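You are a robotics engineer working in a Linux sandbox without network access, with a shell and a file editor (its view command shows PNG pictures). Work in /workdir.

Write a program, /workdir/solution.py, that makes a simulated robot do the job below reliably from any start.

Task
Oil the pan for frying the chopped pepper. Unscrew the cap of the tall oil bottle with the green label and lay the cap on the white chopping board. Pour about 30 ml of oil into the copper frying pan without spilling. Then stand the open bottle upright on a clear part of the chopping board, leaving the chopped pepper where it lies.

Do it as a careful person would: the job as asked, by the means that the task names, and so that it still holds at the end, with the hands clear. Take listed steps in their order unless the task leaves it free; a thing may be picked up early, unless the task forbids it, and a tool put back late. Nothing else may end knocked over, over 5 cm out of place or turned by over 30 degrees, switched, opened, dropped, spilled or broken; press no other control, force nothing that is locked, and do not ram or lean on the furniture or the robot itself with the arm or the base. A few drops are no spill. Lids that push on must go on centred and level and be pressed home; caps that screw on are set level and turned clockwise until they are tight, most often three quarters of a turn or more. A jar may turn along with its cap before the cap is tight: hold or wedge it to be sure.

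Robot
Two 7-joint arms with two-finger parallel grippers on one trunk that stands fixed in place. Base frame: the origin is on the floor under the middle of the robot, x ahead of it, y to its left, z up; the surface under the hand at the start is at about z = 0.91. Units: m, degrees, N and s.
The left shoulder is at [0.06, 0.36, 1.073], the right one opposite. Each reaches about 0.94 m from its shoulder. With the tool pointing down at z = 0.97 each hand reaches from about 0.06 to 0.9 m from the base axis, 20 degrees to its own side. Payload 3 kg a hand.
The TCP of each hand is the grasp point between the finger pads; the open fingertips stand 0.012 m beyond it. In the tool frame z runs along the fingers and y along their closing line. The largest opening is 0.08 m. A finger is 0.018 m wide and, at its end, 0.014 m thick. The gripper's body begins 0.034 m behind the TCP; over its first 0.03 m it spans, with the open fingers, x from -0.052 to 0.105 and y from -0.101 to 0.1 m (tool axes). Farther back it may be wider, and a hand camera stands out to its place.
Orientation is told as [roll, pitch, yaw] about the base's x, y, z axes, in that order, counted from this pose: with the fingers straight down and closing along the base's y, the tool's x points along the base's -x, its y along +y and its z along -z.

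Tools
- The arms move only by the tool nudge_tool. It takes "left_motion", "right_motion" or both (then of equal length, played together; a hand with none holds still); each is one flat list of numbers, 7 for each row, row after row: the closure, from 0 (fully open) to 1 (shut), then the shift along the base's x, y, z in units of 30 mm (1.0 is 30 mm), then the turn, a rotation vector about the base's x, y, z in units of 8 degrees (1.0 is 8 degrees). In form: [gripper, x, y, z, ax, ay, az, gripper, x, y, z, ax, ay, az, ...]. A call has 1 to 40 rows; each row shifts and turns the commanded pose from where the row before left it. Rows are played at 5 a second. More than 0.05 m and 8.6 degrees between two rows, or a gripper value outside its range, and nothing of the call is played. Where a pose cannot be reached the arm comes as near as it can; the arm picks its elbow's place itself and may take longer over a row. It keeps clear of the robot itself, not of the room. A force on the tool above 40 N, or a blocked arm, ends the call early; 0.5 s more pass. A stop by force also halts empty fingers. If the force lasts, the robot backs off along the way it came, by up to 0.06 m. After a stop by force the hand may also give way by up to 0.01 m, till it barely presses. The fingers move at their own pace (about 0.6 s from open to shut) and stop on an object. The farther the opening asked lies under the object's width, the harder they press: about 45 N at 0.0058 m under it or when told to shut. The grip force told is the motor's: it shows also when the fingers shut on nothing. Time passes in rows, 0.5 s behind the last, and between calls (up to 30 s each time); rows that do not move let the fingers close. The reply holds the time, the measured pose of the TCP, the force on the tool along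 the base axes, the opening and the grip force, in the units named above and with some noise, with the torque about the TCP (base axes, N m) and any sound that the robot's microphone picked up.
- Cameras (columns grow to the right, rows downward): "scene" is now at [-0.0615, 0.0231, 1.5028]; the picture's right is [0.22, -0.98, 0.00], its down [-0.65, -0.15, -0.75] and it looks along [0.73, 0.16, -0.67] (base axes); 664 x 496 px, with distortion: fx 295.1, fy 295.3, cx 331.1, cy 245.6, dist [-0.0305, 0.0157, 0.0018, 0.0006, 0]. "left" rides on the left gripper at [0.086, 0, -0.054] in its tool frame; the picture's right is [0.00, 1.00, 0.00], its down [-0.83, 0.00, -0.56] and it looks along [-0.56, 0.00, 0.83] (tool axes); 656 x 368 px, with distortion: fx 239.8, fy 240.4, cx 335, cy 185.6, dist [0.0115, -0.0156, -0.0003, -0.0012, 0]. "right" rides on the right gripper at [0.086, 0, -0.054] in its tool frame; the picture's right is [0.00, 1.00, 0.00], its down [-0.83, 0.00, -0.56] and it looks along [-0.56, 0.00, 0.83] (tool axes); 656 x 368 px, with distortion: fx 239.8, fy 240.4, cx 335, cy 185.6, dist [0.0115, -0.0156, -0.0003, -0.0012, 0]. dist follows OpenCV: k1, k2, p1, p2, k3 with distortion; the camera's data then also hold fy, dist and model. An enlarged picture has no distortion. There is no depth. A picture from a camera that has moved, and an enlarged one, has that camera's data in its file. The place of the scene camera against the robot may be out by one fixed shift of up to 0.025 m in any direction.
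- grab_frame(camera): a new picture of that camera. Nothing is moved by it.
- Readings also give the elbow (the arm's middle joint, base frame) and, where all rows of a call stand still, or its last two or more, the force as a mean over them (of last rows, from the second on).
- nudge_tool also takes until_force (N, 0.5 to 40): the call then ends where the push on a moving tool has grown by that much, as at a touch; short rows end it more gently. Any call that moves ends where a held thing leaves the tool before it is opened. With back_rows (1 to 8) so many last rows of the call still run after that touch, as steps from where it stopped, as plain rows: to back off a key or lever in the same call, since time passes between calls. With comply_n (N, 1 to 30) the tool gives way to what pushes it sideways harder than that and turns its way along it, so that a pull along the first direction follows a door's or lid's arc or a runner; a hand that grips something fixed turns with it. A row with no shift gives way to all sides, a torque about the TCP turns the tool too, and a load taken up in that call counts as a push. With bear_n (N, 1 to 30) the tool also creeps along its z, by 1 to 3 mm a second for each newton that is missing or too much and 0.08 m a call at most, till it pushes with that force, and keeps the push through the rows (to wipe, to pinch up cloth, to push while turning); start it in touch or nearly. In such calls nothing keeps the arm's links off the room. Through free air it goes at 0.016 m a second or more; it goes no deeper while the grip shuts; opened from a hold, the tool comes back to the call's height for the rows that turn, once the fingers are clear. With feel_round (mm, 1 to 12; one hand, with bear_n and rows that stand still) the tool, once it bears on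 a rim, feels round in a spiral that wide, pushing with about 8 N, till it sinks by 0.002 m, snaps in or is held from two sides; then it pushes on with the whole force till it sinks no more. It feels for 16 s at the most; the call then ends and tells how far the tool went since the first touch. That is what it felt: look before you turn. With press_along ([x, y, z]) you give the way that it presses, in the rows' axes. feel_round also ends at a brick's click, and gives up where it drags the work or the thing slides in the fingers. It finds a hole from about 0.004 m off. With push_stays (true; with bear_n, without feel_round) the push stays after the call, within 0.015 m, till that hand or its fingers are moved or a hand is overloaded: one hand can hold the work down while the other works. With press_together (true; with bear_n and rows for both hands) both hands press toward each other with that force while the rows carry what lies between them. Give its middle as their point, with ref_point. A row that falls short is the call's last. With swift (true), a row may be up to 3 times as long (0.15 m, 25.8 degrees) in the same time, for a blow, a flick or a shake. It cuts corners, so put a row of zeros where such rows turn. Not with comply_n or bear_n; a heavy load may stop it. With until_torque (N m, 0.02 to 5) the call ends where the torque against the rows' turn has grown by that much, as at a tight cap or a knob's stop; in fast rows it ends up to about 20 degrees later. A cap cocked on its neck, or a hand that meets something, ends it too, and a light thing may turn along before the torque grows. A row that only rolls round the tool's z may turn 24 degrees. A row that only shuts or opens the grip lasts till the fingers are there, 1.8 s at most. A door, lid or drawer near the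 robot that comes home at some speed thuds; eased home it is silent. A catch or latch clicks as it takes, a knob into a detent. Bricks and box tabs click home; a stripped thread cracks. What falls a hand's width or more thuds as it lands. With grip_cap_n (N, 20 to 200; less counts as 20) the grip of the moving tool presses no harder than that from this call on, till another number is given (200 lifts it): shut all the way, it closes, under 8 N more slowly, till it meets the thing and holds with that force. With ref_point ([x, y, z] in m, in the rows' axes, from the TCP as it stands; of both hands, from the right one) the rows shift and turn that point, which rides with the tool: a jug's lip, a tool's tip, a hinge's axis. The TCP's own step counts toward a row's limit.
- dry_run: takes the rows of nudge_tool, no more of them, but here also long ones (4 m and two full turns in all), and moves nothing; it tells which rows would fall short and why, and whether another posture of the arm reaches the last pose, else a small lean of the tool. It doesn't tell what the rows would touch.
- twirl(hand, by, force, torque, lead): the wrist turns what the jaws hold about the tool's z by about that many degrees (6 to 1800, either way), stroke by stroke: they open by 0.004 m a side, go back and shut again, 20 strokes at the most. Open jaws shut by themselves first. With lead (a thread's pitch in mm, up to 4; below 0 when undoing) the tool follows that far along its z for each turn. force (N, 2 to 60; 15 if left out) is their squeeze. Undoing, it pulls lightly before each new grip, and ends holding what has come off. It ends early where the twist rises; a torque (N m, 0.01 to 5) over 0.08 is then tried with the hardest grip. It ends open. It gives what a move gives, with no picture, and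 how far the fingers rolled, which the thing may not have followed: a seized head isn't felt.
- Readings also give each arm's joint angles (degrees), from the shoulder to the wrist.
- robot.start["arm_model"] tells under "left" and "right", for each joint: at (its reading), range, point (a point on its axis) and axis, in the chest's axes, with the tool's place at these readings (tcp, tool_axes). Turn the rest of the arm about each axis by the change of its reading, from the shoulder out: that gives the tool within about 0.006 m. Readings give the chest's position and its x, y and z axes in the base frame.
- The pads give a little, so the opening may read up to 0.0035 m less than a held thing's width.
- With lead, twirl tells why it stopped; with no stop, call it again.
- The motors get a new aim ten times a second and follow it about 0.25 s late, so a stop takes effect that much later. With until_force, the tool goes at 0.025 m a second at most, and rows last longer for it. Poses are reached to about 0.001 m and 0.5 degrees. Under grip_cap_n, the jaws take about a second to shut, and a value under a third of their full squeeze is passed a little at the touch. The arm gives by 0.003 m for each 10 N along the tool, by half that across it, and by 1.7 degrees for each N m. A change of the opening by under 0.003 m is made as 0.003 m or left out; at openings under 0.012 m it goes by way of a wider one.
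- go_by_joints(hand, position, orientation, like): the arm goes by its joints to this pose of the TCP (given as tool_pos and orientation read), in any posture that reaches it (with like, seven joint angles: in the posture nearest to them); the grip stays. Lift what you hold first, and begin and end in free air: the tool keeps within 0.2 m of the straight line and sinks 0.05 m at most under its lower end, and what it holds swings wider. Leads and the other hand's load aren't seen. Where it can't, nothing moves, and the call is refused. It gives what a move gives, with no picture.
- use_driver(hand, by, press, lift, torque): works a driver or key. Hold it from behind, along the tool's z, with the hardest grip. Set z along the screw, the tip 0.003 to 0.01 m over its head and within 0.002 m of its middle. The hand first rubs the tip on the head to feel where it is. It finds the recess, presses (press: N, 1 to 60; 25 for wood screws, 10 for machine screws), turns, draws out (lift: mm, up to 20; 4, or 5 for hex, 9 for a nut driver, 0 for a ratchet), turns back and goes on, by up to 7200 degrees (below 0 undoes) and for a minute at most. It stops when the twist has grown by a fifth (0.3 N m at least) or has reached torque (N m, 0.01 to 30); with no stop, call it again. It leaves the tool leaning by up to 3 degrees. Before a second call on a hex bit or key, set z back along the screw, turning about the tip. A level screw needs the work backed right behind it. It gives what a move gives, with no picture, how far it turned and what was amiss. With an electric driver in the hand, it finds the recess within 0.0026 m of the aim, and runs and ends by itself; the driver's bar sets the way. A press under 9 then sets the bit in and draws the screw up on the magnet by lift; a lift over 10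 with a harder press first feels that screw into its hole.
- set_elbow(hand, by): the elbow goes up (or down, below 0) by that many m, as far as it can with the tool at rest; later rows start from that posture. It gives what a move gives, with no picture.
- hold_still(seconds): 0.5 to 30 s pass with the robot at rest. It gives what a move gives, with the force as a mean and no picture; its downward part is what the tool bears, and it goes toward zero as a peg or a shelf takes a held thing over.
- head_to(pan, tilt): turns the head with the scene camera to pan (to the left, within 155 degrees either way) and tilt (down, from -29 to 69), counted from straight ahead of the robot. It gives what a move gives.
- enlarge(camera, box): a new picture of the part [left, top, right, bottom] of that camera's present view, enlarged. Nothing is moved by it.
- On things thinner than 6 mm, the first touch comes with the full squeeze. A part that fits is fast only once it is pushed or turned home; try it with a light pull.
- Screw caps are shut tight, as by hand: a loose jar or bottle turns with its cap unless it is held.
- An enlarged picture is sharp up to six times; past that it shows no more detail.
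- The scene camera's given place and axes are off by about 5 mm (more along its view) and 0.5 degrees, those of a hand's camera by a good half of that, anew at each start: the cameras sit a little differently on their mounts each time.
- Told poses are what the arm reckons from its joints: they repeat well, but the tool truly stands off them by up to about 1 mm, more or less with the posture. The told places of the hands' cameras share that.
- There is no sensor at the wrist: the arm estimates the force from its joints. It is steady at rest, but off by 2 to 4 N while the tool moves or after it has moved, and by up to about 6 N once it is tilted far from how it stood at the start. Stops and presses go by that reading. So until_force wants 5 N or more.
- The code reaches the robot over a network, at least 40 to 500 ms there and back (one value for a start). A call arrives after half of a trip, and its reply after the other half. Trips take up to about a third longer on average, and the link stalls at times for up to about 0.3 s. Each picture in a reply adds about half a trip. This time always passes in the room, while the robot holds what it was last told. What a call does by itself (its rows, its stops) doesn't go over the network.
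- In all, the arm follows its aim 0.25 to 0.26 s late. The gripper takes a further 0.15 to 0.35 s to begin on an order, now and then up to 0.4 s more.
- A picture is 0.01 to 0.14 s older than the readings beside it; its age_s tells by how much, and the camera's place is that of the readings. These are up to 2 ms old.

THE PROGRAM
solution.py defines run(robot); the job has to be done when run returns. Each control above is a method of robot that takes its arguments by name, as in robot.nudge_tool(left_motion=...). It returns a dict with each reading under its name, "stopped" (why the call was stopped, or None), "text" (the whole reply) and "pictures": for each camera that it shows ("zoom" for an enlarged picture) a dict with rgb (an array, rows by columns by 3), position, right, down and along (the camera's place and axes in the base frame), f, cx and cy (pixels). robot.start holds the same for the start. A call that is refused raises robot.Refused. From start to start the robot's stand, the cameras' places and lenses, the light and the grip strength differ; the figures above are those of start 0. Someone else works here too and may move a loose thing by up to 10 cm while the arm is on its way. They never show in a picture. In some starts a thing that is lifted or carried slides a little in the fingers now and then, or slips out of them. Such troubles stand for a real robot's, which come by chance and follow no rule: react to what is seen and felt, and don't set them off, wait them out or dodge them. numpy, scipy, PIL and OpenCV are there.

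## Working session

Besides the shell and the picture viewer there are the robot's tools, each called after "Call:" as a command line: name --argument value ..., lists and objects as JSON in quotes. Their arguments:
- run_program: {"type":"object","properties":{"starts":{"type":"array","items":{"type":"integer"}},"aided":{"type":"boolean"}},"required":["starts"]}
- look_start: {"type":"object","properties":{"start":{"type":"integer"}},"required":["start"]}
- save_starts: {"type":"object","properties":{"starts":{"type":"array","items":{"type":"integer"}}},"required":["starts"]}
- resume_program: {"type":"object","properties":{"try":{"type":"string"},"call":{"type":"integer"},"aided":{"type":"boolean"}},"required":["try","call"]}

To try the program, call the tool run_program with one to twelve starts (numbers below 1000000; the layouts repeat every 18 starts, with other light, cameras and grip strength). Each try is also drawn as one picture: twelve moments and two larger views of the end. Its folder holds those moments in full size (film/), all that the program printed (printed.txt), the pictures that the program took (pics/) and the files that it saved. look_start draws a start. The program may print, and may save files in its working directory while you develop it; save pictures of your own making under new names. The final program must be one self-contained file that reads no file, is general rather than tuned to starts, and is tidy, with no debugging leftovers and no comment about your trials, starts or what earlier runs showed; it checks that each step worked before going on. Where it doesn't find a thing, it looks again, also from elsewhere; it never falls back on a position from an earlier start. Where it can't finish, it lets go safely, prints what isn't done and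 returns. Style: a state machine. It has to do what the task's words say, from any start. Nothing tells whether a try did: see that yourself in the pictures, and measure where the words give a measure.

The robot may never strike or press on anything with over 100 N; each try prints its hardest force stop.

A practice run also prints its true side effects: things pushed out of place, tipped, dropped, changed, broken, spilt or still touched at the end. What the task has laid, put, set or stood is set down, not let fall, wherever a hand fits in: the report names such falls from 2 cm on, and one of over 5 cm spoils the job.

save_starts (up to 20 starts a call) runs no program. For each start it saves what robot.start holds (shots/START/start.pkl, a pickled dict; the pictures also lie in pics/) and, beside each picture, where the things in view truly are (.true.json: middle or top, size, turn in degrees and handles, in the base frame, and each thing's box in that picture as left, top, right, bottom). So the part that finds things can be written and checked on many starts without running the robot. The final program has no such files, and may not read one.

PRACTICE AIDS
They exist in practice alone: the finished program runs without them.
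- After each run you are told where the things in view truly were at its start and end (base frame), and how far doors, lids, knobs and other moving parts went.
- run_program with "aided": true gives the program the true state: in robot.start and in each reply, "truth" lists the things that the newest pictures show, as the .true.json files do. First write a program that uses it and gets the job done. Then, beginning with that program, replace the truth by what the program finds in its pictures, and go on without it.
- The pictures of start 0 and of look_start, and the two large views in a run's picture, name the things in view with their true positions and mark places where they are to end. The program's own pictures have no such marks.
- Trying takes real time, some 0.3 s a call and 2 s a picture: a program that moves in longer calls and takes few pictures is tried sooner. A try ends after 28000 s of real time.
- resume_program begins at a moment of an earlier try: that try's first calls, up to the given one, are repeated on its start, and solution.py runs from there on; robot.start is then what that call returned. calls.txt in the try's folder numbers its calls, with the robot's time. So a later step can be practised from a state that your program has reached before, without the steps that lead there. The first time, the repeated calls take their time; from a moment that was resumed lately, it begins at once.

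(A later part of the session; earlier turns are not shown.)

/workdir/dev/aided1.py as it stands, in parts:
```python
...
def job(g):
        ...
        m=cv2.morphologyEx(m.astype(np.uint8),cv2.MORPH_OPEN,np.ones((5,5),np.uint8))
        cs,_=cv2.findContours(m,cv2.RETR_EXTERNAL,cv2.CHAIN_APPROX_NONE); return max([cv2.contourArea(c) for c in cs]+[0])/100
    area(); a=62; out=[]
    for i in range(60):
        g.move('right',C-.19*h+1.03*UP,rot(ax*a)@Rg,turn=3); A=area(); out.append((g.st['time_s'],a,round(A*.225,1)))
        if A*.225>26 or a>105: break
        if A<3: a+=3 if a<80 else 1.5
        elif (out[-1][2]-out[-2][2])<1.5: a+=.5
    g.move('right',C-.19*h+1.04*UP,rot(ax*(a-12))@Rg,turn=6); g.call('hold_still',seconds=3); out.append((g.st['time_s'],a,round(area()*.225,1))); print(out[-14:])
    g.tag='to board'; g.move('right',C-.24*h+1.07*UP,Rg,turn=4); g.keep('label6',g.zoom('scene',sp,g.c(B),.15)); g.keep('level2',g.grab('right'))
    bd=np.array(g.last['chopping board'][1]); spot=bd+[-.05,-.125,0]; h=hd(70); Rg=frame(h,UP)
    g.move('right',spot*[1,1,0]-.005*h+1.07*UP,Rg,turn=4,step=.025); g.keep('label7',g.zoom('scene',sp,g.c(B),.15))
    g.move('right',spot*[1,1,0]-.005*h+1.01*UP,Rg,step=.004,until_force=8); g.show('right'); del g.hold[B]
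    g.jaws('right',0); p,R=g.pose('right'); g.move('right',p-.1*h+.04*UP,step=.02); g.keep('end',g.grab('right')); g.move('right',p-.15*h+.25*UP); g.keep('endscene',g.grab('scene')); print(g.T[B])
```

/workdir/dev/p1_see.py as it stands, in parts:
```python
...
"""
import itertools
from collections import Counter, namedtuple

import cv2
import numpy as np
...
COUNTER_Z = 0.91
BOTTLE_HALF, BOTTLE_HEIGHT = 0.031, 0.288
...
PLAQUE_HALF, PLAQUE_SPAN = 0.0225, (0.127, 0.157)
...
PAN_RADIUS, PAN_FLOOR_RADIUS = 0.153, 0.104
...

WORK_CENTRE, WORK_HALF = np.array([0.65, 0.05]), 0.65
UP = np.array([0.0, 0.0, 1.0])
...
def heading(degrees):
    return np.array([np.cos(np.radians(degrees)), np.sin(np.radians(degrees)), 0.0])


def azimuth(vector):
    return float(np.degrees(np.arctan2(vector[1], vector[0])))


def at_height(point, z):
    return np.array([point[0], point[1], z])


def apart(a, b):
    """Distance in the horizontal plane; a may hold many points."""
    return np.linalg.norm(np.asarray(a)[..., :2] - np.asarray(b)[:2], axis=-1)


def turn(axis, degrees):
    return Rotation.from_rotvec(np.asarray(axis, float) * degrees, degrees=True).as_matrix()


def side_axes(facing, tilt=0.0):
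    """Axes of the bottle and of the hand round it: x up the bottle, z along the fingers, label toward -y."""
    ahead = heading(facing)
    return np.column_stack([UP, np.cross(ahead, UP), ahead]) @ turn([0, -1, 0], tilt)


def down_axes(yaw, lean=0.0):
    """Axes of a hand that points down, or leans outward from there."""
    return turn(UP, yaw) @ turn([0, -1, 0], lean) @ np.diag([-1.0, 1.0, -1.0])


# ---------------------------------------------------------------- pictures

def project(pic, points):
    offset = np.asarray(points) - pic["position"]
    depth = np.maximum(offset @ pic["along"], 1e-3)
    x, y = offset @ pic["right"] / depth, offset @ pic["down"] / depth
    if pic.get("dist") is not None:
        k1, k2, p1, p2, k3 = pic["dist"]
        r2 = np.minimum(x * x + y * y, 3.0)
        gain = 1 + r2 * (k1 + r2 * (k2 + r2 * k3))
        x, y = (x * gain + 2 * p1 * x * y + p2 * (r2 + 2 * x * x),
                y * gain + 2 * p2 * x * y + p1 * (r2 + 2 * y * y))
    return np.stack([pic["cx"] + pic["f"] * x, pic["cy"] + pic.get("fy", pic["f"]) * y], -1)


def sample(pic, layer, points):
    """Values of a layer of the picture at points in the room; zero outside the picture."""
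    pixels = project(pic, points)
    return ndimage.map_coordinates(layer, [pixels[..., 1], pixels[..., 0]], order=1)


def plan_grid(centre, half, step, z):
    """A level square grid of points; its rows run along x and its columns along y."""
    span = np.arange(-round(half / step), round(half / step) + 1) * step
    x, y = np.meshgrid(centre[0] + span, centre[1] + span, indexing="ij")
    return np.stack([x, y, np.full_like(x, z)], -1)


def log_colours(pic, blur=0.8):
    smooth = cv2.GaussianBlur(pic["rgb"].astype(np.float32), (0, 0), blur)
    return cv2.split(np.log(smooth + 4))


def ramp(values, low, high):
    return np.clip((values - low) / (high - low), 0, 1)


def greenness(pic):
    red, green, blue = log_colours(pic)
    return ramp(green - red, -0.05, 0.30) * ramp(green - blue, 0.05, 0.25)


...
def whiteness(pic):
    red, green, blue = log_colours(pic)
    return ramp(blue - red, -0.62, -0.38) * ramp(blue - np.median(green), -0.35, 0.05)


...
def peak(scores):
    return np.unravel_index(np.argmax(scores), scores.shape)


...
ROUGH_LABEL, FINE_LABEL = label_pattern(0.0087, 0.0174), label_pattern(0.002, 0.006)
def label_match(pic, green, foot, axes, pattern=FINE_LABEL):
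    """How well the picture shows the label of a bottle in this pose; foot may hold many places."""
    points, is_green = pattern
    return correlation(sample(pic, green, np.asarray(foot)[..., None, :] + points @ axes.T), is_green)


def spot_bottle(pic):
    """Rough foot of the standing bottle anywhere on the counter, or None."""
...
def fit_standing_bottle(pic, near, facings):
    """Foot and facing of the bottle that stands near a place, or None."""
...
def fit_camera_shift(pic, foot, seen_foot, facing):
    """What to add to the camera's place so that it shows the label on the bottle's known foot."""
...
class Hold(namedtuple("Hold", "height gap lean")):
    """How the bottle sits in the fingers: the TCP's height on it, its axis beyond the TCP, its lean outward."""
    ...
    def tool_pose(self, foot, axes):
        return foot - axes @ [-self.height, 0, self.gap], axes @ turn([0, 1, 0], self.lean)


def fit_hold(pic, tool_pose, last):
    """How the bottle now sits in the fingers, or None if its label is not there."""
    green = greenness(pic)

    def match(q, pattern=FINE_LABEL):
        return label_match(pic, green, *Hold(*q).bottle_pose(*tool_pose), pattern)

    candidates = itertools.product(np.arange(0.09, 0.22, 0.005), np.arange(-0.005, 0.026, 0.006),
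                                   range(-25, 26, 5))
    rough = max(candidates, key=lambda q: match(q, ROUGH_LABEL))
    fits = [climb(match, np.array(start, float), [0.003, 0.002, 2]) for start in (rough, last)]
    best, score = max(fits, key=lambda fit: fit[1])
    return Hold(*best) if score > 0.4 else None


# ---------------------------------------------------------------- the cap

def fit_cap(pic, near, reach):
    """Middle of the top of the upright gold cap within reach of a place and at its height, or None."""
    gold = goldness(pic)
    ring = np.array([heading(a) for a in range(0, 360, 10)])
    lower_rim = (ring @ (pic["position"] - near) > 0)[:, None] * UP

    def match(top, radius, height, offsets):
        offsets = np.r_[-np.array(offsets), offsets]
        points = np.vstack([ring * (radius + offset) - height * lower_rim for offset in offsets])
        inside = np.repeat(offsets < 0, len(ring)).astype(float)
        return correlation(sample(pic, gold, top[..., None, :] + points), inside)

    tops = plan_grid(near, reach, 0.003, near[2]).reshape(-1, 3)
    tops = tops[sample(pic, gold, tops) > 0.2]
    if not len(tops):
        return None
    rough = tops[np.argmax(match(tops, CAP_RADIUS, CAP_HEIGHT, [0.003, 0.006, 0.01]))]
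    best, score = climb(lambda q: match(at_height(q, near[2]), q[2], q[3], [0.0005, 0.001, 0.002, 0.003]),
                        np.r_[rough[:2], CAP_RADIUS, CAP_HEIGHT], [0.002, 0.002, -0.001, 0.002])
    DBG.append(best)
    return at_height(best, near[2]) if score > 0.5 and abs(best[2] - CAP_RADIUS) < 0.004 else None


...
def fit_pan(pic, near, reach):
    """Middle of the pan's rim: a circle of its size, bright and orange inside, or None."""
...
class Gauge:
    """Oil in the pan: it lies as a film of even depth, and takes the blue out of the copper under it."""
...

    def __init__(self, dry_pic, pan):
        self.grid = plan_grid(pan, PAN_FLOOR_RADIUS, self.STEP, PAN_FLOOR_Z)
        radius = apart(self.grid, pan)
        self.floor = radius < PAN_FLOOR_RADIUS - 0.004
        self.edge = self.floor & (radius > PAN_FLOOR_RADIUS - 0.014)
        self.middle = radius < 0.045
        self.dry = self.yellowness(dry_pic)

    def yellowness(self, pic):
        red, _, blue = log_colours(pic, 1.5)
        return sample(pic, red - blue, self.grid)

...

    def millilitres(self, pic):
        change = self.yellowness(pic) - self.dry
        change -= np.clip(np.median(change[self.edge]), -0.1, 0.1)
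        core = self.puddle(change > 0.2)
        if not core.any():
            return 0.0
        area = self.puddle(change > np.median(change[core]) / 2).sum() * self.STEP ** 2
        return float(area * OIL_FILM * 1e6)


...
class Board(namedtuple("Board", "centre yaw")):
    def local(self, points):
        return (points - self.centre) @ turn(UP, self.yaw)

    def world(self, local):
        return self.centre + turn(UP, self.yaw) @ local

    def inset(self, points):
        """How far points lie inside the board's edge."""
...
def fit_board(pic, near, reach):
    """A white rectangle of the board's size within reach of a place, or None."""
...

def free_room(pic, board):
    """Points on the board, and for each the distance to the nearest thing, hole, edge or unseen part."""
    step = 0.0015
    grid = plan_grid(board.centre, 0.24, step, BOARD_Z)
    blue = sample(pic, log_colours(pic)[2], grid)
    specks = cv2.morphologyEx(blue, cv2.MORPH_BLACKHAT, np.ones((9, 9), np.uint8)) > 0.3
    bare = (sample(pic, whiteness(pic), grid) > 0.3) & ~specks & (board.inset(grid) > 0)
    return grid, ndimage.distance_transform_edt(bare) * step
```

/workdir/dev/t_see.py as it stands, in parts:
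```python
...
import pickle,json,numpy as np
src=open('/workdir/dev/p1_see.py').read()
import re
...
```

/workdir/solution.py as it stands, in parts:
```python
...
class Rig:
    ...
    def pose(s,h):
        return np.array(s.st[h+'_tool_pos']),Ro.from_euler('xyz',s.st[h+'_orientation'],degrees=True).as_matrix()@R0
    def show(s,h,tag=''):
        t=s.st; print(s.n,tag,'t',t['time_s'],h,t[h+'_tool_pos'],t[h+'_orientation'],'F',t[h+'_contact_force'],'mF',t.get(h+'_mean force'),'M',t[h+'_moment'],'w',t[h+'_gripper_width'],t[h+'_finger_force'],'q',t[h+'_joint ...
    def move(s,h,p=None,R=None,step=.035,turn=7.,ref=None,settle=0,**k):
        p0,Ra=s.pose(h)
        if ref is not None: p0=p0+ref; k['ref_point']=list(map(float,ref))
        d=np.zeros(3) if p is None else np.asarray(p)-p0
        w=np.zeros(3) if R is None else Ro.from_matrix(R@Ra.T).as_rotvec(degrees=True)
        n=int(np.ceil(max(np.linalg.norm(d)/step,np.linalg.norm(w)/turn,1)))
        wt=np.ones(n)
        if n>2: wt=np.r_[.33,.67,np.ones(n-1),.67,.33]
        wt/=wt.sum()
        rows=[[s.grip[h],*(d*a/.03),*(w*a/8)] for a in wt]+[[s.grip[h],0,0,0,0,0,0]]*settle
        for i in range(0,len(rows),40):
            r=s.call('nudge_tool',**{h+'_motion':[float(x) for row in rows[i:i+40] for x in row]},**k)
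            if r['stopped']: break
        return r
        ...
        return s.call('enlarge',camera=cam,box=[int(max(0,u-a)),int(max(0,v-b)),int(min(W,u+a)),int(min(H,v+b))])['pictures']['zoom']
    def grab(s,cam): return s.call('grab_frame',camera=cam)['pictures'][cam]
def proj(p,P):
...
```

```bash
cd /workdir; python3 - <<'E'
s=open('dev/p1_see.py').read()
s=s.replace('    DBG.append(best)\n','')
s=s.replace('''import itertools
from collections import Counter, namedtuple
''','''import itertools
from collections import Counter, namedtuple
from enum import Enum
''')
s=s.replace('''WORK_CENTRE, WORK_HALF''','''# What is asked for, and how the work is done.
OIL_ML, OIL_SHORT_ML = 30.0, 3.0
GRIP_HEIGHT, GRIP_GAP = 0.115, 0.005
POUR_FACING, STAND_FACING = 115.0, 75.0
CLEAR_Z = COUNTER_Z + 0.36
SHOULDER = {"left": np.array([0.06, 0.36, 1.073]), "right": np.array([0.06, -0.36, 1.073])}
PARK = {"left": np.array([0.36, 0.5, 1.33]), "right": np.array([0.42, -0.42, 1.33])}
HEAD_POSES = [(8, 40), (-20, 40), (35, 40), (8, 55), (8, 25)]
WORK_CENTRE, WORK_HALF''')
a=s.index('def fit_hold('); b=s.index('# ---------------------------------------------------------------- the cap')
s=s[:a]+'''def fit_hold(pic, tool_pose, last):
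    """How the bottle now sits in the fingers, or None if its label is not there."""
    green = greenness(pic)

    def match(q, pattern=FINE_LABEL):
        return label_match(pic, green, *Hold(*q).bottle_pose(*tool_pose), pattern)

    best, score = climb(match, np.array(last), [0.003, 0.002, 2])
    if score < 0.55:
        candidates = itertools.product(np.arange(0.08, 0.22, 0.005), np.arange(-0.005, 0.032, 0.006),
                                       range(-30, 31, 5))
        rough = max(candidates, key=lambda q: match(q, ROUGH_LABEL))
        best, score = max((best, score), climb(match, np.array(rough), [0.003, 0.002, 2]), key=lambda fit: fit[1])
    return Hold(*best) if score > 0.4 else None


'''+s[b:]
s=s.replace('''    def __init__(self, dry_pic, pan):
        self.grid = plan_grid(pan, PAN_FLOOR_RADIUS, self.STEP, PAN_FLOOR_Z)
        radius = apart(self.grid, pan)
''','''    def __init__(self, dry_pic, pan):
        self.grid = plan_grid((0, 0), PAN_FLOOR_RADIUS, self.STEP, PAN_FLOOR_Z)
        radius = apart(self.grid, (0, 0))
''').replace('self.dry = self.yellowness(dry_pic)','self.dry = self.yellowness(dry_pic, pan)').replace('def yellowness(self, pic):','def yellowness(self, pic, pan):').replace('return sample(pic, red - blue, self.grid)','return sample(pic, red - blue, self.grid + at_height(pan, 0))').replace('def millilitres(self, pic):','def millilitres(self, pic, pan):').replace('change = self.yellowness(pic) - self.dry','change = self.yellowness(pic, pan) - self.dry')
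a=s.index('def free_room(')
s=s[:a]+'''def clearance(pic, centre, half):
    """Points at the board's height, and for each the distance to the nearest that is not bare and white."""
    step = 0.0015
    grid = plan_grid(centre, half, step, BOARD_Z)
    blue = sample(pic, log_colours(pic)[2], grid)
    specks = cv2.morphologyEx(blue, cv2.MORPH_BLACKHAT, np.ones((9, 9), np.uint8)) > 0.3
    bare = (sample(pic, whiteness(pic), grid) > 0.3) & ~specks
    return grid, ndimage.distance_transform_edt(np.pad(bare, 1))[1:-1, 1:-1] * step
'''
s=s.replace('''
    def world(self, local):
        return self.centre + turn(UP, self.yaw) @ local
''','')
s=s.replace('''    def local(self, points):
        return (points - self.centre) @ turn(UP, self.yaw)

    def inset(self, points):
        """How far points lie inside the board's edge."""
        return (BOARD_HALF - abs(self.local(points)[..., :2])).min(-1)
''','''    """Where the chopping board lies."""

    def inset(self, points):
        """How far points lie inside the board's edge."""
        local = (points - self.centre) @ turn(UP, self.yaw)
        return (BOARD_HALF - abs(local[..., :2])).min(-1)
''')
s=s.replace('ramp(blue - np.median(green), -0.35, 0.05)','ramp(blue - min(np.median(green), 4.6), -0.35, 0.05)')
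s=s.replace('CAP_RADIUS, CAP_HEIGHT, CAP_TOP = 0.014, 0.020, 0.291','CAP_RADIUS, CAP_HEIGHT, CAP_TOP = 0.014, 0.020, 0.291')
open('dev/p1_see.py','w').write(s)
E
cat > dev/p2_do.py <<'E'


# ---------------------------------------------------------------- the robot

class Setback(Exception):
    """A step did not go as it should."""


class Rig:
    """The robot's controls, in terms of poses."""

    def __init__(self, robot):
        self.robot = robot
        self.readings = dict(robot.start)
        self.closure = {"left": 0.0, "right": 0.0}
        self.scene = robot.start["pictures"]["scene"]
        self.scene_shift = np.zeros(3)

    def call(self, control, **arguments):
        try:
            reply = getattr(self.robot, control)(**arguments)
        except self.robot.Refused as refusal:
            raise Setback(f"{control} was refused: {refusal}") from refusal
        self.readings.update(reply)
        return reply

    def pose(self, hand):
        axes = Rotation.from_euler("xyz", self.readings[hand + "_orientation"], degrees=True).as_matrix()
        return np.array(self.readings[hand + "_tool_pos"]), axes @ down_axes(0)

    def grips(self, hand, narrowest, widest):
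        return self.closure[hand] == 1 and narrowest < self.readings[hand + "_gripper_width"] < widest

    def jaws(self, hand, closure, **options):
        self.closure[hand] = closure
        self.call("nudge_tool", **{hand + "_motion": [closure, 0, 0, 0, 0, 0, 0] * 3}, **options)

    def nudge(self, hand, shift, rotation=(0, 0, 0), step=0.035, swing=7.0, **options):
        """Shifts and turns the hand, easing in and out; tells why it was stopped, if it was."""
        count = int(np.ceil(max(np.linalg.norm(shift) / step, np.linalg.norm(rotation) / swing, 1)))
        shares = np.r_[1 / 3, 2 / 3, np.ones(count - 1), 2 / 3, 1 / 3] if count > 2 else np.ones(count)
        way = np.r_[np.divide(shift, 0.03), np.divide(rotation, 8)]
        rows = [np.r_[self.closure[hand], way * share] for share in shares / shares.sum()]
        for first in range(0, len(rows), 40):
            motion = {hand + "_motion": np.ravel(rows[first:first + 40]).tolist()}
            stopped = self.call("nudge_tool", **motion, **options)["stopped"]
            if stopped:
                return stopped
        return None

    def way_to(self, hand, position, axes):
        here, facing = self.pose(hand)
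        return position - here, Rotation.from_matrix(axes @ facing.T).as_rotvec(degrees=True)

    def move(self, hand, position, axes, slack=0.012, **options):
        """Takes the hand straight to a pose, and makes sure that it is there."""
        for _ in range(2):
            stopped = self.nudge(hand, *self.way_to(hand, position, axes), **options)
            if stopped:
                raise Setback(f"the {hand} hand was stopped: {stopped}")
            shift, rotation = map(np.linalg.norm, self.way_to(hand, position, axes))
            if shift < slack and rotation < 4:
                return
        raise Setback(f"the {hand} hand stays {shift:.3f} m and {rotation:.0f} degrees from its aim")

    def lower(self, hand, z):
        """Lowers the hand till what it holds lands, which should be with the TCP at this height."""
        for _ in range(3):
            way = z - 0.012 - self.pose(hand)[0][2]
            touched = self.nudge(hand, way * UP, step=0.003, until_force=7)
            if touched and abs(self.pose(hand)[0][2] - z) < 0.007:
                return
            if not touched or self.pose(hand)[0][2] < z:
                break
            self.nudge(hand, 0.004 * UP)
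        raise Setback(f"what the {hand} hand holds did not land where it should")

    def rise(self, hand):
        """Draws the hand back along its fingers, then up above the bottle's height."""
        position, axes = self.pose(hand)
        if position[2] < CLEAR_Z - 0.02:
            position = position - 0.1 * axes[:, 2] + 0.02 * UP
            self.nudge(hand, *self.way_to(hand, position, axes), step=0.02)
        if position[2] < CLEAR_Z - 0.02:
            homeward = 0.2 * (SHOULDER[hand] - position) * (hand == "left")
            self.nudge(hand, *self.way_to(hand, at_height(position + homeward, CLEAR_Z), axes))

    def park(self, hand):
        self.rise(hand)
        self.move(hand, PARK[hand], down_axes(0), slack=0.05)

    def look(self, camera):
        pic = self.call("grab_frame", camera=camera)["pictures"][camera]
        if camera != "scene":
            return pic
        self.scene = pic
        return self.corrected(pic)

    def look_round(self, head_pose):
        self.call("head_to", pan=head_pose[0], tilt=head_pose[1])
        return self.look("scene")

    def corrected(self, scene_pic):
        return dict(scene_pic, position=scene_pic["position"] + self.scene_shift)

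    def zoom(self, point, radius):
        """An enlarged picture of the scene round a point."""
        view = self.corrected(self.scene)
        size = np.array(view["rgb"].shape[1::-1])
        half = np.minimum(size * view["f"] * radius / ((point - view["position"]) @ view["along"]) / size[1], size / 2)
        middle = np.clip(project(view, point), half, size - half)
        box = [int(edge) for edge in (*(middle - half), *(middle + half))]
        return self.corrected(self.call("enlarge", camera="scene", box=box)["pictures"]["zoom"])

    def sight_cap(self, hand, top, above, reach):
        """Middle of the cap's top, from two turns of the wrist so that the camera's own error cancels, or None."""
        sightings = []
        for yaw in (-65, 35) if hand == "left" else (40, -60):
            for _ in range(2):
                self.move(hand, top + above * UP, down_axes(yaw))
                seen = fit_cap(self.look(hand), top, reach)
                if seen is None:
                    return None
                if apart(seen, top) < 0.02:
                    break
                top = seen
            sightings.append((seen[:2], self.pose(hand)[1][:2, :2]))
        (first, first_axes), (second, second_axes) = sightings
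        error = np.linalg.solve(first_axes - second_axes, first - second)
        return at_height(first - first_axes @ error, top[2]) if np.linalg.norm(error) < 0.015 else None


# ---------------------------------------------------------------- the job

State = Enum("State", "FIND_BOTTLE GRASP_BOTTLE UNSCREW_CAP FIND_CAP LAY_CAP POUR STAND_BOTTLE CHECK "
                      "RECOVER REGRIP DONE")


class Job:
    """One method for each state; each does its step, checks it and returns the next state."""

    def __init__(self, robot):
        self.rig = Rig(robot)
        self.foot, self.facing = None, 90.0      # where the bottle last stood
        self.hold = None                         # how it sits in the right hand, while it is held
        self.cap_off, self.cap_held = False, False
        self.cap = None                          # middle of the cap's top, where it was last seen
        self.cap_laid = False
        self.board, self.pan, self.gauge = None, None, None
        self.oil, self.flow_tilt = 0.0, None
        self.bottle_stood = False

    @property
    def poured(self):
        return self.oil >= OIL_ML - OIL_SHORT_ML

    def undone(self):
        steps = [(self.cap_off, "unscrewing the cap"), (self.cap_laid, "laying the cap on the board"),
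                 (self.poured, f"pouring {OIL_ML:.0f} ml (about {self.oil:.0f} ml are in the pan)"),
                 (self.bottle_stood, "standing the bottle on the board")]
        return [name for done, name in steps if not done]

    def next_step(self):
        if self.cap_off and not self.cap_laid:
            return State.LAY_CAP if self.cap_held else State.FIND_CAP
        if self.bottle_stood:
            return State.CHECK
        if self.hold is None:
            return State.FIND_BOTTLE
        if not self.cap_off:
            return State.UNSCREW_CAP
        return State.STAND_BOTTLE if self.poured else State.POUR

    # ------------------------------------------------------------ taking the bottle

    def see_bottle(self, near, facings):
        return fit_standing_bottle(self.rig.zoom(near + 0.11 * UP, 0.15), near, facings)

    def confirm_bottle(self, within):
        seen = self.see_bottle(self.foot, [self.facing])
        if seen is None or apart(seen[0], self.foot) > within:
            raise Setback("the bottle is no longer where it was")
        return seen

    def search_bottle(self):
        for attempt, head_pose in enumerate(HEAD_POSES[:1] + HEAD_POSES):
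            if attempt == 1:
                self.rig.park("right")
            rough = spot_bottle(self.rig.look_round(head_pose))
            if rough is not None and self.board is not None and self.board.inset(rough) > 0:
                rough = at_height(rough, BOARD_Z)
            seen = None if rough is None else self.see_bottle(rough, range(50, 131, 20))
            if seen is not None:
                return seen
        raise Setback("no upright bottle with a green label is in sight")

    def find_bottle(self):
        """Finds the bottle by its label, fixes its place by its cap, and brings the hand down beside it."""
        rig = self.rig
        rig.rise("right")
        rig.park("left")
        self.foot, self.facing = self.search_bottle()
        if not self.cap_off:
            top = rig.sight_cap("right", self.foot + CAP_TOP * UP, 0.09, 0.08)
            if top is None:
                raise Setback("the cap is not seen on the bottle")
            seen_foot, _ = self.confirm_bottle(0.008)
            self.foot = top - CAP_TOP * UP
            shift, _ = fit_camera_shift(rig.zoom(seen_foot + 0.11 * UP, 0.15), self.foot, seen_foot, self.facing)
            rig.scene_shift = rig.scene_shift + shift
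        for back, height in ((0.14, 0.34), (0.13, 0.17), (0.065, GRIP_HEIGHT)):
            self.confirm_bottle(0.008)
            rig.move("right", self.foot - back * heading(self.facing) + height * UP, side_axes(self.facing))
        return State.GRASP_BOTTLE

    def grasp_bottle(self):
        """From just beside the bottle, takes it by its body."""
        rig = self.rig
        self.foot, self.facing = self.confirm_bottle(0.03)
        hold = Hold(GRIP_HEIGHT, GRIP_GAP, 0.0)
        position, axes = hold.tool_pose(self.foot, side_axes(self.facing))
        rig.move("right", position - 0.06 * axes[:, 2], axes, slack=0.003)
        rig.move("right", position, axes, step=0.005, until_force=10)
        self.confirm_bottle(0.008)
        rig.jaws("right", 1.0)
        self.hold = hold
        self.check_hold()
        return self.next_step()

    # ------------------------------------------------------------ moving the bottle

    def bottle_pose(self):
        return self.hold.bottle_pose(*self.rig.pose("right"))

    def tilt(self):
        return float(np.degrees(np.arccos(np.clip(self.bottle_pose()[1][2, 0], -1, 1))))

    def check_hold(self, strict=True, pic=None):
        """Sees how the bottle sits in the fingers. A small slide is allowed for, a large one is a setback."""
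        foot, axes = self.bottle_pose()
        pic = self.rig.zoom(foot + 0.1 * axes[:, 0], 0.15) if pic is None else pic
        hold = fit_hold(pic, self.rig.pose("right"), self.hold)
        if hold is None or not self.rig.grips("right", 0.055, 0.072):
            raise Setback("the bottle is not seen in the hand")
        self.hold = hold
        if strict and (abs(hold.height - GRIP_HEIGHT) > 0.014 or hold.gap > 0.016 or abs(hold.lean) > 8):
            raise Setback("the bottle has slid in the fingers")

    def carry(self, waist, axes, strict=True, slack=0.012):
        """Takes the bottle's waist to a place in short legs, checking the hold after each."""
        for _ in range(40):
            foot, now = self.bottle_pose()
            shift = waist - foot - GRIP_HEIGHT * now[:, 0]
            rotation = Rotation.from_matrix(axes @ now.T).as_rotvec(degrees=True)
            legs = int(np.ceil(max(np.linalg.norm(shift) / 0.035, np.linalg.norm(rotation) / 15, 1)))
            then = turn(rotation, 1 / legs) @ now
            then_foot = foot + GRIP_HEIGHT * (now[:, 0] - then[:, 0]) + shift / legs
            self.rig.move("right", *self.hold.tool_pose(then_foot, then), slack=slack, step=0.012, swing=4)
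            self.check_hold(strict)
            if legs == 1:
                return
        raise Setback("the bottle does not follow the hand")

    def carry_upright(self, place, facing, strict=True):
        """Lifts the bottle a little and takes it to just above a place."""
        foot, axes = self.bottle_pose()
        z = max(place[2], self.foot[2]) + 0.018 + GRIP_HEIGHT
        if foot[2] + GRIP_HEIGHT < z - 0.005:
            self.carry(at_height(foot, z), axes, strict)
        self.carry(at_height(place, z), side_axes(facing), strict)

    def set_down(self, z):
        foot, _ = self.bottle_pose()
        self.rig.lower("right", self.rig.pose("right")[0][2] + z - foot[2])
        self.check_hold(strict=False)
        foot, axes = self.bottle_pose()
        self.foot, self.facing = at_height(foot, z), azimuth(axes[:, 2])

    def let_go(self):
        """Opens the hand, slowly at first, and draws it back from the standing bottle."""
        self.rig.jaws("right", 0.16)
        self.rig.jaws("right", 0.0)
        self.hold = None
        self.rig.nudge("right", -0.06 * heading(self.facing), step=0.015)

    def put_back(self):
        """Stands the held bottle on the counter: where it is if that is free, else where it last stood."""
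        if self.tilt() > 30:
            self.tip_back()
        foot, axes = self.bottle_pose()
        self.carry(foot + GRIP_HEIGHT * UP, side_axes(azimuth(axes[:, 2])), strict=False)
        near_board = self.board is not None and self.board.inset(foot) > -0.05
        near_pan = self.pan is not None and apart(foot, self.pan) < PAN_RADIUS + 0.07
        if near_board or near_pan or apart(foot, self.foot) > 0.02:
            self.carry_upright(self.foot, self.facing, strict=False)
        self.set_down(self.foot[2])
        self.let_go()

    def regrip(self):
        self.put_back()
        return State.GRASP_BOTTLE

    # ------------------------------------------------------------ the board and the cap

    def survey_board(self):
        """Looks down on the board with the left camera, and gives that picture."""
        rig = self.rig
        rig.rise("left")
        guess = self.board or fit_board(rig.look("scene"), WORK_CENTRE, 0.45) or Board(WORK_CENTRE + [0.1, 0], 0)
        centre = guess.centre[:2]
        for aside in (0.0, 0.12, -0.1):
            stand = at_height(centre + [-0.18, 0.12 + aside], CLEAR_Z)
            outward = at_height(stand - SHOULDER["left"], 0)
            stand -= outward * max(1 - 0.68 / np.linalg.norm(outward), 0)
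            rig.move("left", stand, down_axes(-25, 10), slack=0.03)
            pic = rig.look("left")
            board = fit_board(pic, centre, 0.3)
            if board is not None:
                self.board = board
                return pic
        raise Setback("the chopping board is not in sight")

    def unscrew_cap(self):
        """The right hand holds the bottle on the counter, within reach of the left, which undoes the cap."""
        rig = self.rig
        if apart(self.foot, SHOULDER["left"]) > 0.665:
            self.carry_upright(self.unscrewing_place(), self.facing)
            self.set_down(self.foot[2])
        rig.rise("left")
        foot, axes = self.bottle_pose()
        top = at_height(foot + CAP_TOP * axes[:, 0], self.foot[2] + CAP_TOP)
        rig.move("left", top + [-0.03, 0.03, 0.07], down_axes(-45), slack=0.03)
        top = rig.sight_cap("left", top, 0.027, 0.03)
        if top is None:
            raise Setback("the cap is not seen on the bottle")
        rig.move("left", top + 0.027 * UP, down_axes(0))
        rig.move("left", top - 0.006 * UP, down_axes(0), slack=0.002, step=0.012)
        reply = rig.call("twirl", hand="left", by=-900, force=30, torque=2, lead=-3)
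        if "come off" not in reply["text"]:
            rig.jaws("left", 0.0)
            raise Setback(f"the cap has not come off: {reply['stopped']}")
        self.cap_off, self.cap = True, top
        return self.lift_cap()

    def unscrewing_place(self):
        """The free place nearest to the bottle at which the left hand reaches over the cap."""
        pic = self.rig.look("scene")
        pan, board = self.find_pan(), fit_board(pic, WORK_CENTRE, 0.45)
        places = plan_grid(self.foot, 0.25, 0.005, self.foot[2]).reshape(-1, 3)
        free = (apart(places, pan) > PAN_RADIUS + 0.08) & (places[:, 0] > min(self.foot[0], pan[0]) - 0.03)
        if board is not None:
            free &= board.inset(places) < -0.07
        cost = apart(places, self.foot) + 10 * np.maximum(apart(places, SHOULDER["left"]) - 0.65, 0)
        return places[np.argmin(np.where(free, cost, np.inf))]

    def lift_cap(self):
        self.rig.jaws("left", 1.0, grip_cap_n=30)
        self.cap_held = True
        self.rig.nudge("left", 0.035 * UP, step=0.008)
        self.check_cap()
        return State.LAY_CAP

    def check_cap(self):
        if not self.rig.grips("left", 0.016, 0.038):
            raise Setback("the cap is not in the left hand")

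    def lay_cap(self):
        """Lays the cap on a bare part of the board that the left hand reaches, well away from the bottle."""
        rig = self.rig
        pic = self.survey_board()
        self.check_cap()
        places, room = clearance(pic, self.board.centre, 0.25)
        room = np.minimum(room, self.board.inset(places))
        merit = (np.minimum(room, 0.055) - 0.1 * apart(places, SHOULDER["left"])
                 - np.maximum(0.19 - apart(places, self.foot), 0))
        place = places[peak(merit)]
        if room[peak(merit)] < 0.03:
            raise Setback("the board has no room for the cap")
        outward = place - SHOULDER["left"]
        axes = down_axes(azimuth(outward), np.clip(200 * (apart(outward, (0, 0)) - 0.74), 10, 30))
        for height in (0.22, 0.06):
            self.cap = rig.pose("left")[0]
            rig.move("left", place - height * axes[:, 2], axes, slack=0.02)
            self.check_cap()
        self.cap = place + CAP_HEIGHT * UP
        _, room = clearance(rig.look("left"), place, 0.03)
        if room[len(room) // 2, len(room) // 2] < 0.02:
            raise Setback("the place for the cap is no longer bare")
        rig.move("left", place + 0.03 * UP, axes, step=0.015)
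        rig.lower("left", BOARD_Z + 0.016)
        rig.jaws("left", 0.4)
        self.cap_held = False
        rig.nudge("left", -0.08 * axes[:, 2], step=0.02)
        rig.closure["left"] = 0.0
        self.see_cap_on_board(rig.look("left"))
        return self.next_step()

    def see_cap_on_board(self, pic):
        cap = fit_cap(pic, self.cap, 0.13)
        self.cap_laid = cap is not None and self.board.inset(cap) > 0.02
        if not self.cap_laid:
            raise Setback("the cap is not seen on the board")
        self.cap = cap

    def find_cap(self):
        """Looks for a cap that has got away, on the bottle's neck first, and picks it up."""
        rig = self.rig
        rig.jaws("left", 0.0)
        pic = self.survey_board()
        if self.hold is not None and fit_cap(rig.zoom(self.foot + CAP_TOP * UP, 0.08), self.foot + CAP_TOP * UP, 0.02) is not None:
            self.cap_off = False
            return State.UNSCREW_CAP
        near = at_height(self.cap, COUNTER_Z + CAP_HEIGHT)
        top = fit_cap(pic, near, 0.35)
        for x, y in ((0.45, 0.1), (0.35, -0.05), (0.3, 0.3), (0.55, 0.35)):
            if top is not None:
                break
            rig.move("left", np.array([x, y, CLEAR_Z + 0.03]), down_axes(-20), slack=0.03)
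            top = fit_cap(rig.look("left"), near, 0.45)
        if top is None:
            raise Setback("the cap is not in sight")
        ground = BOARD_Z if self.board.inset(top) > 0 else COUNTER_Z
        self.cap = at_height(top, ground + CAP_HEIGHT)
        outward = self.cap - SHOULDER["left"]
        axes = down_axes(azimuth(outward), np.clip(200 * (apart(outward, (0, 0)) - 0.74), 0, 30))
        rig.move("left", self.cap - 0.2 * axes[:, 2], axes, slack=0.03)
        rig.move("left", self.cap - 0.05 * axes[:, 2], axes)
        top = fit_cap(rig.look("left"), self.cap, 0.05)
        if top is None:
            raise Setback("the cap is not where it was seen")
        rig.move("left", top - 0.04 * axes[:, 2], axes)
        rig.move("left", top - 0.004 * UP, axes, step=0.005, until_force=8)
        return self.lift_cap()

    # ------------------------------------------------------------ pouring

    def find_pan(self):
        for head_pose in [None] + HEAD_POSES:
            pic = self.rig.look("scene") if head_pose is None else self.rig.look_round(head_pose)
            rough = fit_pan(pic, WORK_CENTRE, 0.55)
            self.pan = None if rough is None else fit_pan(self.rig.zoom(rough, 0.17), rough, 0.04)
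            if self.pan is not None:
                return self.pan
        raise Setback("the frying pan is not in sight")

    def tip_to(self, tilt, strict=True):
        """Puts the bottle at this tilt on its way from upright beside the pan to mouth over the middle."""
        tilts = [0, 20, 55, 70]
        back = np.interp(tilt, tilts, [0.24, 0.23, 0.19, 0.185])
        z = COUNTER_Z + np.interp(tilt, tilts, [0.135, 0.147, 0.14, 0.12])
        waist = at_height(self.pan - back * heading(POUR_FACING), z)
        outward = at_height(waist - SHOULDER["right"], 0)
        distance = np.linalg.norm(outward)
        waist -= outward / distance * np.clip(distance - 0.76, 0, 0.03)
        self.carry(waist, side_axes(POUR_FACING, tilt), strict, slack=0.02)

    def tip_back(self):
        for tilt in (60, 20, 0):
            if tilt < self.tilt():
                self.tip_to(tilt, strict=False)

    def watch_pan(self):
        """A picture of pan and label together, in which both are where they should be."""
        pic = self.rig.zoom(self.pan - 0.06 * heading(POUR_FACING) + 0.01 * UP, 0.2)
        pan = fit_pan(pic, self.pan, 0.12)
        if pan is None or apart(pan, self.pan) > 0.015:
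            raise Setback("the pan is no longer where it was")
        return pic

    def pour(self):
        """Tips the bottle over the pan till the puddle is as large as the oil asked for makes it."""
        rig = self.rig
        rig.park("left")
        self.find_pan()
        self.carry_upright(at_height(self.pan - 0.24 * heading(POUR_FACING), COUNTER_Z), POUR_FACING)
        for tilt in (20, 55):
            self.watch_pan()
            self.tip_to(tilt)
        self.gauge = self.gauge or Gauge(self.watch_pan(), self.pan)
        for _ in range(5):
            self.tip_to(65 if self.flow_tilt is None else self.flow_tilt - 6)
            try:
                self.trickle()
            finally:
                rig.nudge("right", 0.01 * UP, 12 * self.bottle_pose()[1][:, 1], swing=6)
            rig.call("hold_still", seconds=4)
            self.oil = self.gauge.millilitres(self.watch_pan(), self.pan)
            if self.poured:
                self.tip_back()
                return self.next_step()
        raise Setback("too little oil has come")

    def trickle(self):
        """Tips by small steps, keeping the flow slow, till what is out and on its way makes the amount."""
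        readings = []
        lean = self.hold.lean
        while self.tilt() < 110 and len(readings) < 120:
            pic = self.watch_pan()
            readings.append((self.rig.readings["time_s"], self.gauge.millilitres(pic, self.pan)))
            (then, before), (now, volume) = readings[-2:][0], readings[-1]
            rate = max(volume - before, 0) / max(now - then, 0.5)
            flowing = volume > readings[0][1] + 0.7
            if flowing:
                self.flow_tilt = self.tilt()
            if volume + 2.0 * rate >= OIL_ML - 0.5:
                return
            self.check_hold(pic=pic)
            if abs(self.hold.lean - lean) > 2.5:
                return
            if flowing:
                step = 0.3 if rate < 1.2 else -0.5 if rate > 4.5 else 0.0
            else:
                step = np.interp(self.tilt(), [70, 85], [2.0, 0.7])
            self.rig.nudge("right", np.zeros(3), -step * self.bottle_pose()[1][:, 1])
        raise Setback("no more oil comes")

    # ------------------------------------------------------------ finishing

    def stand_bottle(self):
        """Stands the bottle on the barest part of the board."""
        rig = self.rig
        self.carry_upright(self.foot, STAND_FACING)
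        pic = self.survey_board()
        places, room = clearance(pic, self.board.centre, 0.25)
        margin = np.minimum(room - 0.04, self.board.inset(places) - 0.04)
        merit = np.minimum(margin, 0.02) - 0.04 * apart(places, self.foot)
        place = places[peak(merit)]
        if margin[peak(merit)] < 0.003:
            raise Setback("the board has no room for the bottle")
        self.carry_upright(place, STAND_FACING)
        board = fit_board(rig.look("left"), self.board.centre, 0.15)
        if board is None or apart(board.centre, self.board.centre) > 0.012:
            raise Setback("the board is no longer where it was")
        self.carry_upright(place, STAND_FACING)
        self.set_down(BOARD_Z)
        self.let_go()
        self.bottle_stood = True
        return State.CHECK

    def check(self):
        """With the hands clear, makes sure that bottle and cap are on the board."""
        self.rig.rise("right")
        self.see_cap_on_board(self.survey_board())
        self.rig.park("left")
        seen = self.see_bottle(self.foot, [self.facing])
        if seen is None or self.board.inset(seen[0]) < BOTTLE_HALF:
            self.bottle_stood = False
            raise Setback("the bottle is not seen standing on the board")
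        return State.DONE

    # ------------------------------------------------------------ setbacks

    def recover(self):
        """Sees what the hands still hold, and picks the state that mends the setback."""
        self.cap_held = self.cap_held and self.rig.grips("left", 0.016, 0.038)
        if self.hold is None:
            return self.next_step()
        if not self.rig.grips("right", 0.02, 0.078):
            self.rig.jaws("right", 0.0)
            self.hold = None
            return self.next_step()
        if self.tilt() > 30:
            self.tip_back()
        try:
            self.check_hold()
        except Setback:
            self.rig.rise("left")
            return State.REGRIP
        return self.next_step()

    def put_cap_down(self):
        if self.cap_held:
            self.rig.rise("left")
            place = at_height(self.foot + [-0.05, 0.16, 0], COUNTER_Z)
            for z in (CLEAR_Z, COUNTER_Z + 0.08):
                self.rig.move("left", at_height(place, z), down_axes(-90), slack=0.03)
            self.rig.nudge("left", -0.08 * UP, step=0.004, until_force=7)
            self.rig.jaws("left", 0.0)

    def put_bottle_down(self):
        if self.hold is not None:
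            self.put_back()

    def give_up(self):
        """Sets down what the hands hold, and takes them out of the way."""
        for action in (self.put_cap_down, lambda: self.rig.park("left"),
                       self.put_bottle_down, lambda: self.rig.rise("right")):
            try:
                action()
            except Setback as setback:
                print(f"While letting go: {setback}.")


def run(robot):
    job = Job(robot)
    state, setbacks = State.FIND_BOTTLE, Counter()
    while state is not State.DONE:
        try:
            state = getattr(job, state.name.lower())()
        except Setback as setback:
            print(f"{state.name}: {setback}.")
            setbacks[state] += 1
            if setbacks[state] > 4:
                job.give_up()
                print("Not done: " + "; ".join(job.undone() or ["the last check"]) + ".")
                return
            state = State.RECOVER
    print(f"Done: about {job.oil:.0f} ml of oil are in the pan; cap and bottle are on the board.")
E
cat > dev/p3_dbg.py <<'E'


# ---- development only
import pickle as _pk
np.set_printoptions(precision=3, suppress=True, linewidth=200)
_LOG = []; _TR = open("trace.txt", "w")
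def _t(*a): print(*a, file=_TR, flush=True)
def _fmt(v):
    if isinstance(v, dict): return "pic"
    if isinstance(v, (tuple, list)): return "(" + ", ".join(_fmt(x) for x in v) + ")"
    if isinstance(v, np.ndarray): return str(v) if v.size < 5 else "arr"
    return f"{v:.3f}" if isinstance(v, float) else str(v)
_N = [0]; _SC = [0]; _ST = ["-"]
_climb = climb
def climb(*a):
    r = _climb(*a); _SC[0] = r[1]; return r
def _wrap(name):
    f = globals()[name]
    def g(*a, **k):
        r = f(*a, **k); _t("   ", _N[0], name, "->", _fmt(r), f"s{_SC[0]:.2f}")
        if name != "fit_hold" or r is None or _SC[0] < .55: _LOG.append((_N[0], _ST[0], name, a, r if name != "clearance" else None))
        return r
    globals()[name] = g
for _n in "spot_bottle fit_standing_bottle fit_camera_shift fit_hold fit_cap fit_pan fit_board clearance".split(): _wrap(_n)
_call = Rig.call
def _c(s, control, **k):
    r = _call(s, control, **k); _N[0] += 1; t = s.readings
    if control not in ("enlarge", "grab_frame"):
        h = "left" if "left_motion" in k or k.get("hand") == "left" else "right"
        _t(_N[0], control, t["time_s"], h[0], t[h + "_tool_pos"], t[h + "_orientation"], "F", t[h + "_contact_force"], "w", t[h + "_gripper_width"], "q", np.round(t[h + "_joint angles"]).astype(int), r["stopped"] or "")
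    for l in r["text"].split("\n"):
        if l.startswith("sound") or "heard" in l: _t("SOUND", l); print("SOUND", _N[0], _ST[0], l)
    return r
Rig.call = _c
_ml = Gauge.millilitres; _V = []
def _m(s, pic, pan):
    v = _ml(s, pic, pan); _t("    ML", round(v, 1), "tilt", round(_J[0].tilt(), 1)); _V.append(f"{_J[0].tilt():.1f}:{v:.1f}") if v > 0 else None; return v
Gauge.millilitres = _m
_J = [None]
def _ws(name):
    f = getattr(Job, name)
    def g(s):
        _J[0] = s; _ST[0] = name; _t("STATE", name, _N[0])
        try: return f(s)
        except Setback as e: _t("SETBACK", e); print("at call", _N[0], end=" "); raise
    setattr(Job, name, g)
for _s in State:
    if _s is not State.DONE: _ws(_s.name.lower())
_run = run
def run(robot):
    try: _run(robot)
    finally:
        print(" ".join(_V)); _pk.dump(_LOG, open("log.pkl", "wb"))
E
cat > dev/build.sh <<'E'
cd /workdir
if [ "$1" = final ]; then cat dev/p1_see.py dev/p2_do.py > solution.py; else cat dev/p1_see.py dev/p2_do.py dev/p3_dbg.py $2 > solution.py; fi
python3 -m py_compile solution.py && rm -rf __pycache__
E
sh dev/build.sh dev; python3 -m pyflakes solution.py
```

```text
  File "solution.py", line 169
    OIL_ML, OIL_SHORT_ML = 30.0, 3.0
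                                 ^^^
SyntaxError: invalid syntax. Perhaps you forgot a comma?
python3.13: No module named pyflakes
```

Call:
run_program --starts '[2]'

```text
start 2: the program crashed; ended at 0 s after 0 calls; force stops 0; side effects: none; picture: runs/011_start2/film.png
truly, at the start (base frame, m): olive oil bottle middle [0.575, -0.15, 1.054], turned -90.0 degrees; frying pan middle [0.555, 0.347, 0.953], turned -90.0 degrees; chopping board top [0.86, -0.07, 0.919], turned -88.0 degrees; lid middle [0.575, -0.15, 1.191], turned -90.0 degrees
truly, at the end (base frame, m): olive oil bottle middle [0.575, -0.15, 1.054], turned -90.0 degrees; frying pan middle [0.555, 0.347, 0.953], turned -90.0 degrees; chopping board top [0.86, -0.07, 0.919], turned -88.0 degrees; lid middle [0.575, -0.15, 1.191], turned -90.0 degrees
Traceback (most recent call last):
  File "solution.py", line 169
    OIL_ML, OIL_SHORT_ML = 30.0, 3.0
                                 ^^^
SyntaxError: invalid syntax. Perhaps you forgot a comma?
```

```bash
cd /workdir; python3 - <<'E'
s=open('dev/p1_see.py').read()
a=s.index('plan_grid(# What is asked'); b=s.index('WORK_CENTRE, WORK_HALF',a)
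s=s[:a]+'plan_grid('+s[b:]
open('dev/p1_see.py','w').write(s)
E
sh dev/build.sh dev && echo ok; sed -n 1,40p solution.py; grep -n "plan_grid(WORK" solution.py
```

```text
ok
"""Oil the pan: unscrew the bottle, lay the cap on the board, pour 30 ml, stand the bottle on the board.

The right hand holds the bottle from the side, the left hand works the cap and looks at the board.
The scene camera follows the bottle by its label and gauges the oil by the size of the puddle.
"""
import itertools
from collections import Counter, namedtuple
from enum import Enum

import cv2
import numpy as np
from scipy import ndimage, optimize
from scipy.spatial.transform import Rotation

# Sizes of the things, in m. Heights on the bottle count from its foot.
COUNTER_Z = 0.91
BOTTLE_HALF, BOTTLE_HEIGHT = 0.031, 0.288
LABEL_HALF, LABEL_SPAN = 0.026, (0.031, 0.165)
PLAQUE_HALF, PLAQUE_SPAN = 0.0225, (0.127, 0.157)
CAP_RADIUS, CAP_HEIGHT, CAP_TOP = 0.014, 0.020, 0.291
PAN_RADIUS, PAN_FLOOR_RADIUS = 0.153, 0.104
PAN_RIM_Z, PAN_FLOOR_Z = COUNTER_Z + 0.048, COUNTER_Z + 0.005
BOARD_HALF, BOARD_Z = np.array([0.135, 0.2]), COUNTER_Z + 0.009
OIL_FILM = 0.00225

# What is asked for, and how the work is done.
OIL_ML, OIL_SHORT_ML = 30.0, 3.0
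GRIP_HEIGHT, GRIP_GAP = 0.115, 0.005
POUR_FACING, STAND_FACING = 115.0, 75.0
CLEAR_Z = COUNTER_Z + 0.36
SHOULDER = {"left": np.array([0.06, 0.36, 1.073]), "right": np.array([0.06, -0.36, 1.073])}
PARK = {"left": np.array([0.36, 0.5, 1.33]), "right": np.array([0.42, -0.42, 1.33])}
HEAD_POSES = [(8, 40), (-20, 40), (35, 40), (8, 55), (8, 25)]
WORK_CENTRE, WORK_HALF = np.array([0.65, 0.05]), 0.65
UP = np.array([0.0, 0.0, 1.0])


# ---------------------------------------------------------------- geometry

def heading(degrees):
168:    feet = plan_grid(WORK_CENTRE, WORK_HALF, 0.008, COUNTER_Z).reshape(-1, 3)
```

Call:
run_program --starts '[2]'

```text
start 2: the program crashed; ended at 256 s after 213 calls; force stops 0; side effects: none; picture: runs/012_start2/film.png
truly, at the start (base frame, m): olive oil bottle middle [0.575, -0.15, 1.054], turned -90.0 degrees; frying pan middle [0.555, 0.347, 0.953], turned -90.0 degrees; chopping board top [0.86, -0.07, 0.919], turned -88.0 degrees; lid middle [0.575, -0.15, 1.191], turned -90.0 degrees
truly, at the end (base frame, m): olive oil bottle middle [0.782, -0.021, 1.063], turned -107.0 degrees; frying pan middle [0.555, 0.347, 0.953], turned -90.0 degrees; chopping board top [0.86, -0.07, 0.919], turned -88.0 degrees; jalapeno piece middle [0.833, -0.115, 0.932], turned -87.0 degrees; jalapeno piece middle [0.815, -0.138, 0.922], turned -91.0 degrees; jalapeno piece middle [0.812, -0.13, 0.923], turned -91.0 degrees; jalapeno piece middle [0.821, -0.111, 0.928], turned -113.0 degrees; jalapeno piece middle [0.811, -0.126, 0.921], turned -91.0 degrees; jalapeno piece middle [0.806, -0.118, 0.922], turned -93.0 degrees; jalapeno piece middle [0.824, -0.12, 0.926], turned -82.0 degrees; jalapeno piece middle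 [0.816, -0.096, 0.928], turned -124.0 degrees; jalapeno piece middle [0.806, -0.11, 0.922], turned -85.0 degrees; jalapeno piece middle [0.832, -0.145, 0.921], turned -98.0 degrees; jalapeno piece middle [0.815, -0.113, 0.922], turned -88.0 degrees; jalapeno piece middle [0.822, -0.103, 0.926], turned -78.0 degrees; jalapeno piece middle [0.84, -0.112, 0.928], turned -96.0 degrees
truly, parts that move: top drawer unit drawer slides from 0 (shut) to 475 (open) mm: 0 at the start, 0 to 0 on the way, 0 at the end; second drawer unit drawer slides from 0 (shut) to 475 (open) mm: 0 at the start, 0 to 0 on the way, 0 at the end
Done: about 32 ml of oil are in the pan; cap and bottle are on the board.
91.4:2.7 91.5:7.4 91.4:11.6 91.4:15.9 91.4:20.1 91.4:23.3 91.4:26.6 79.5:32.0
Traceback (most recent call last):
  File "solution.py", line 1006, in run
    print(" ".join(_V)); _pk.dump(_LOG, open("log.pkl", "wb"))
                         ~~~~~~~~^^^^^^^^^^^^^^^^^^^^^^^^^^^^^
_pickle.PicklingError: Can't pickle <class '<run_path>.Board'>: import of module '<run_path>' failed
```

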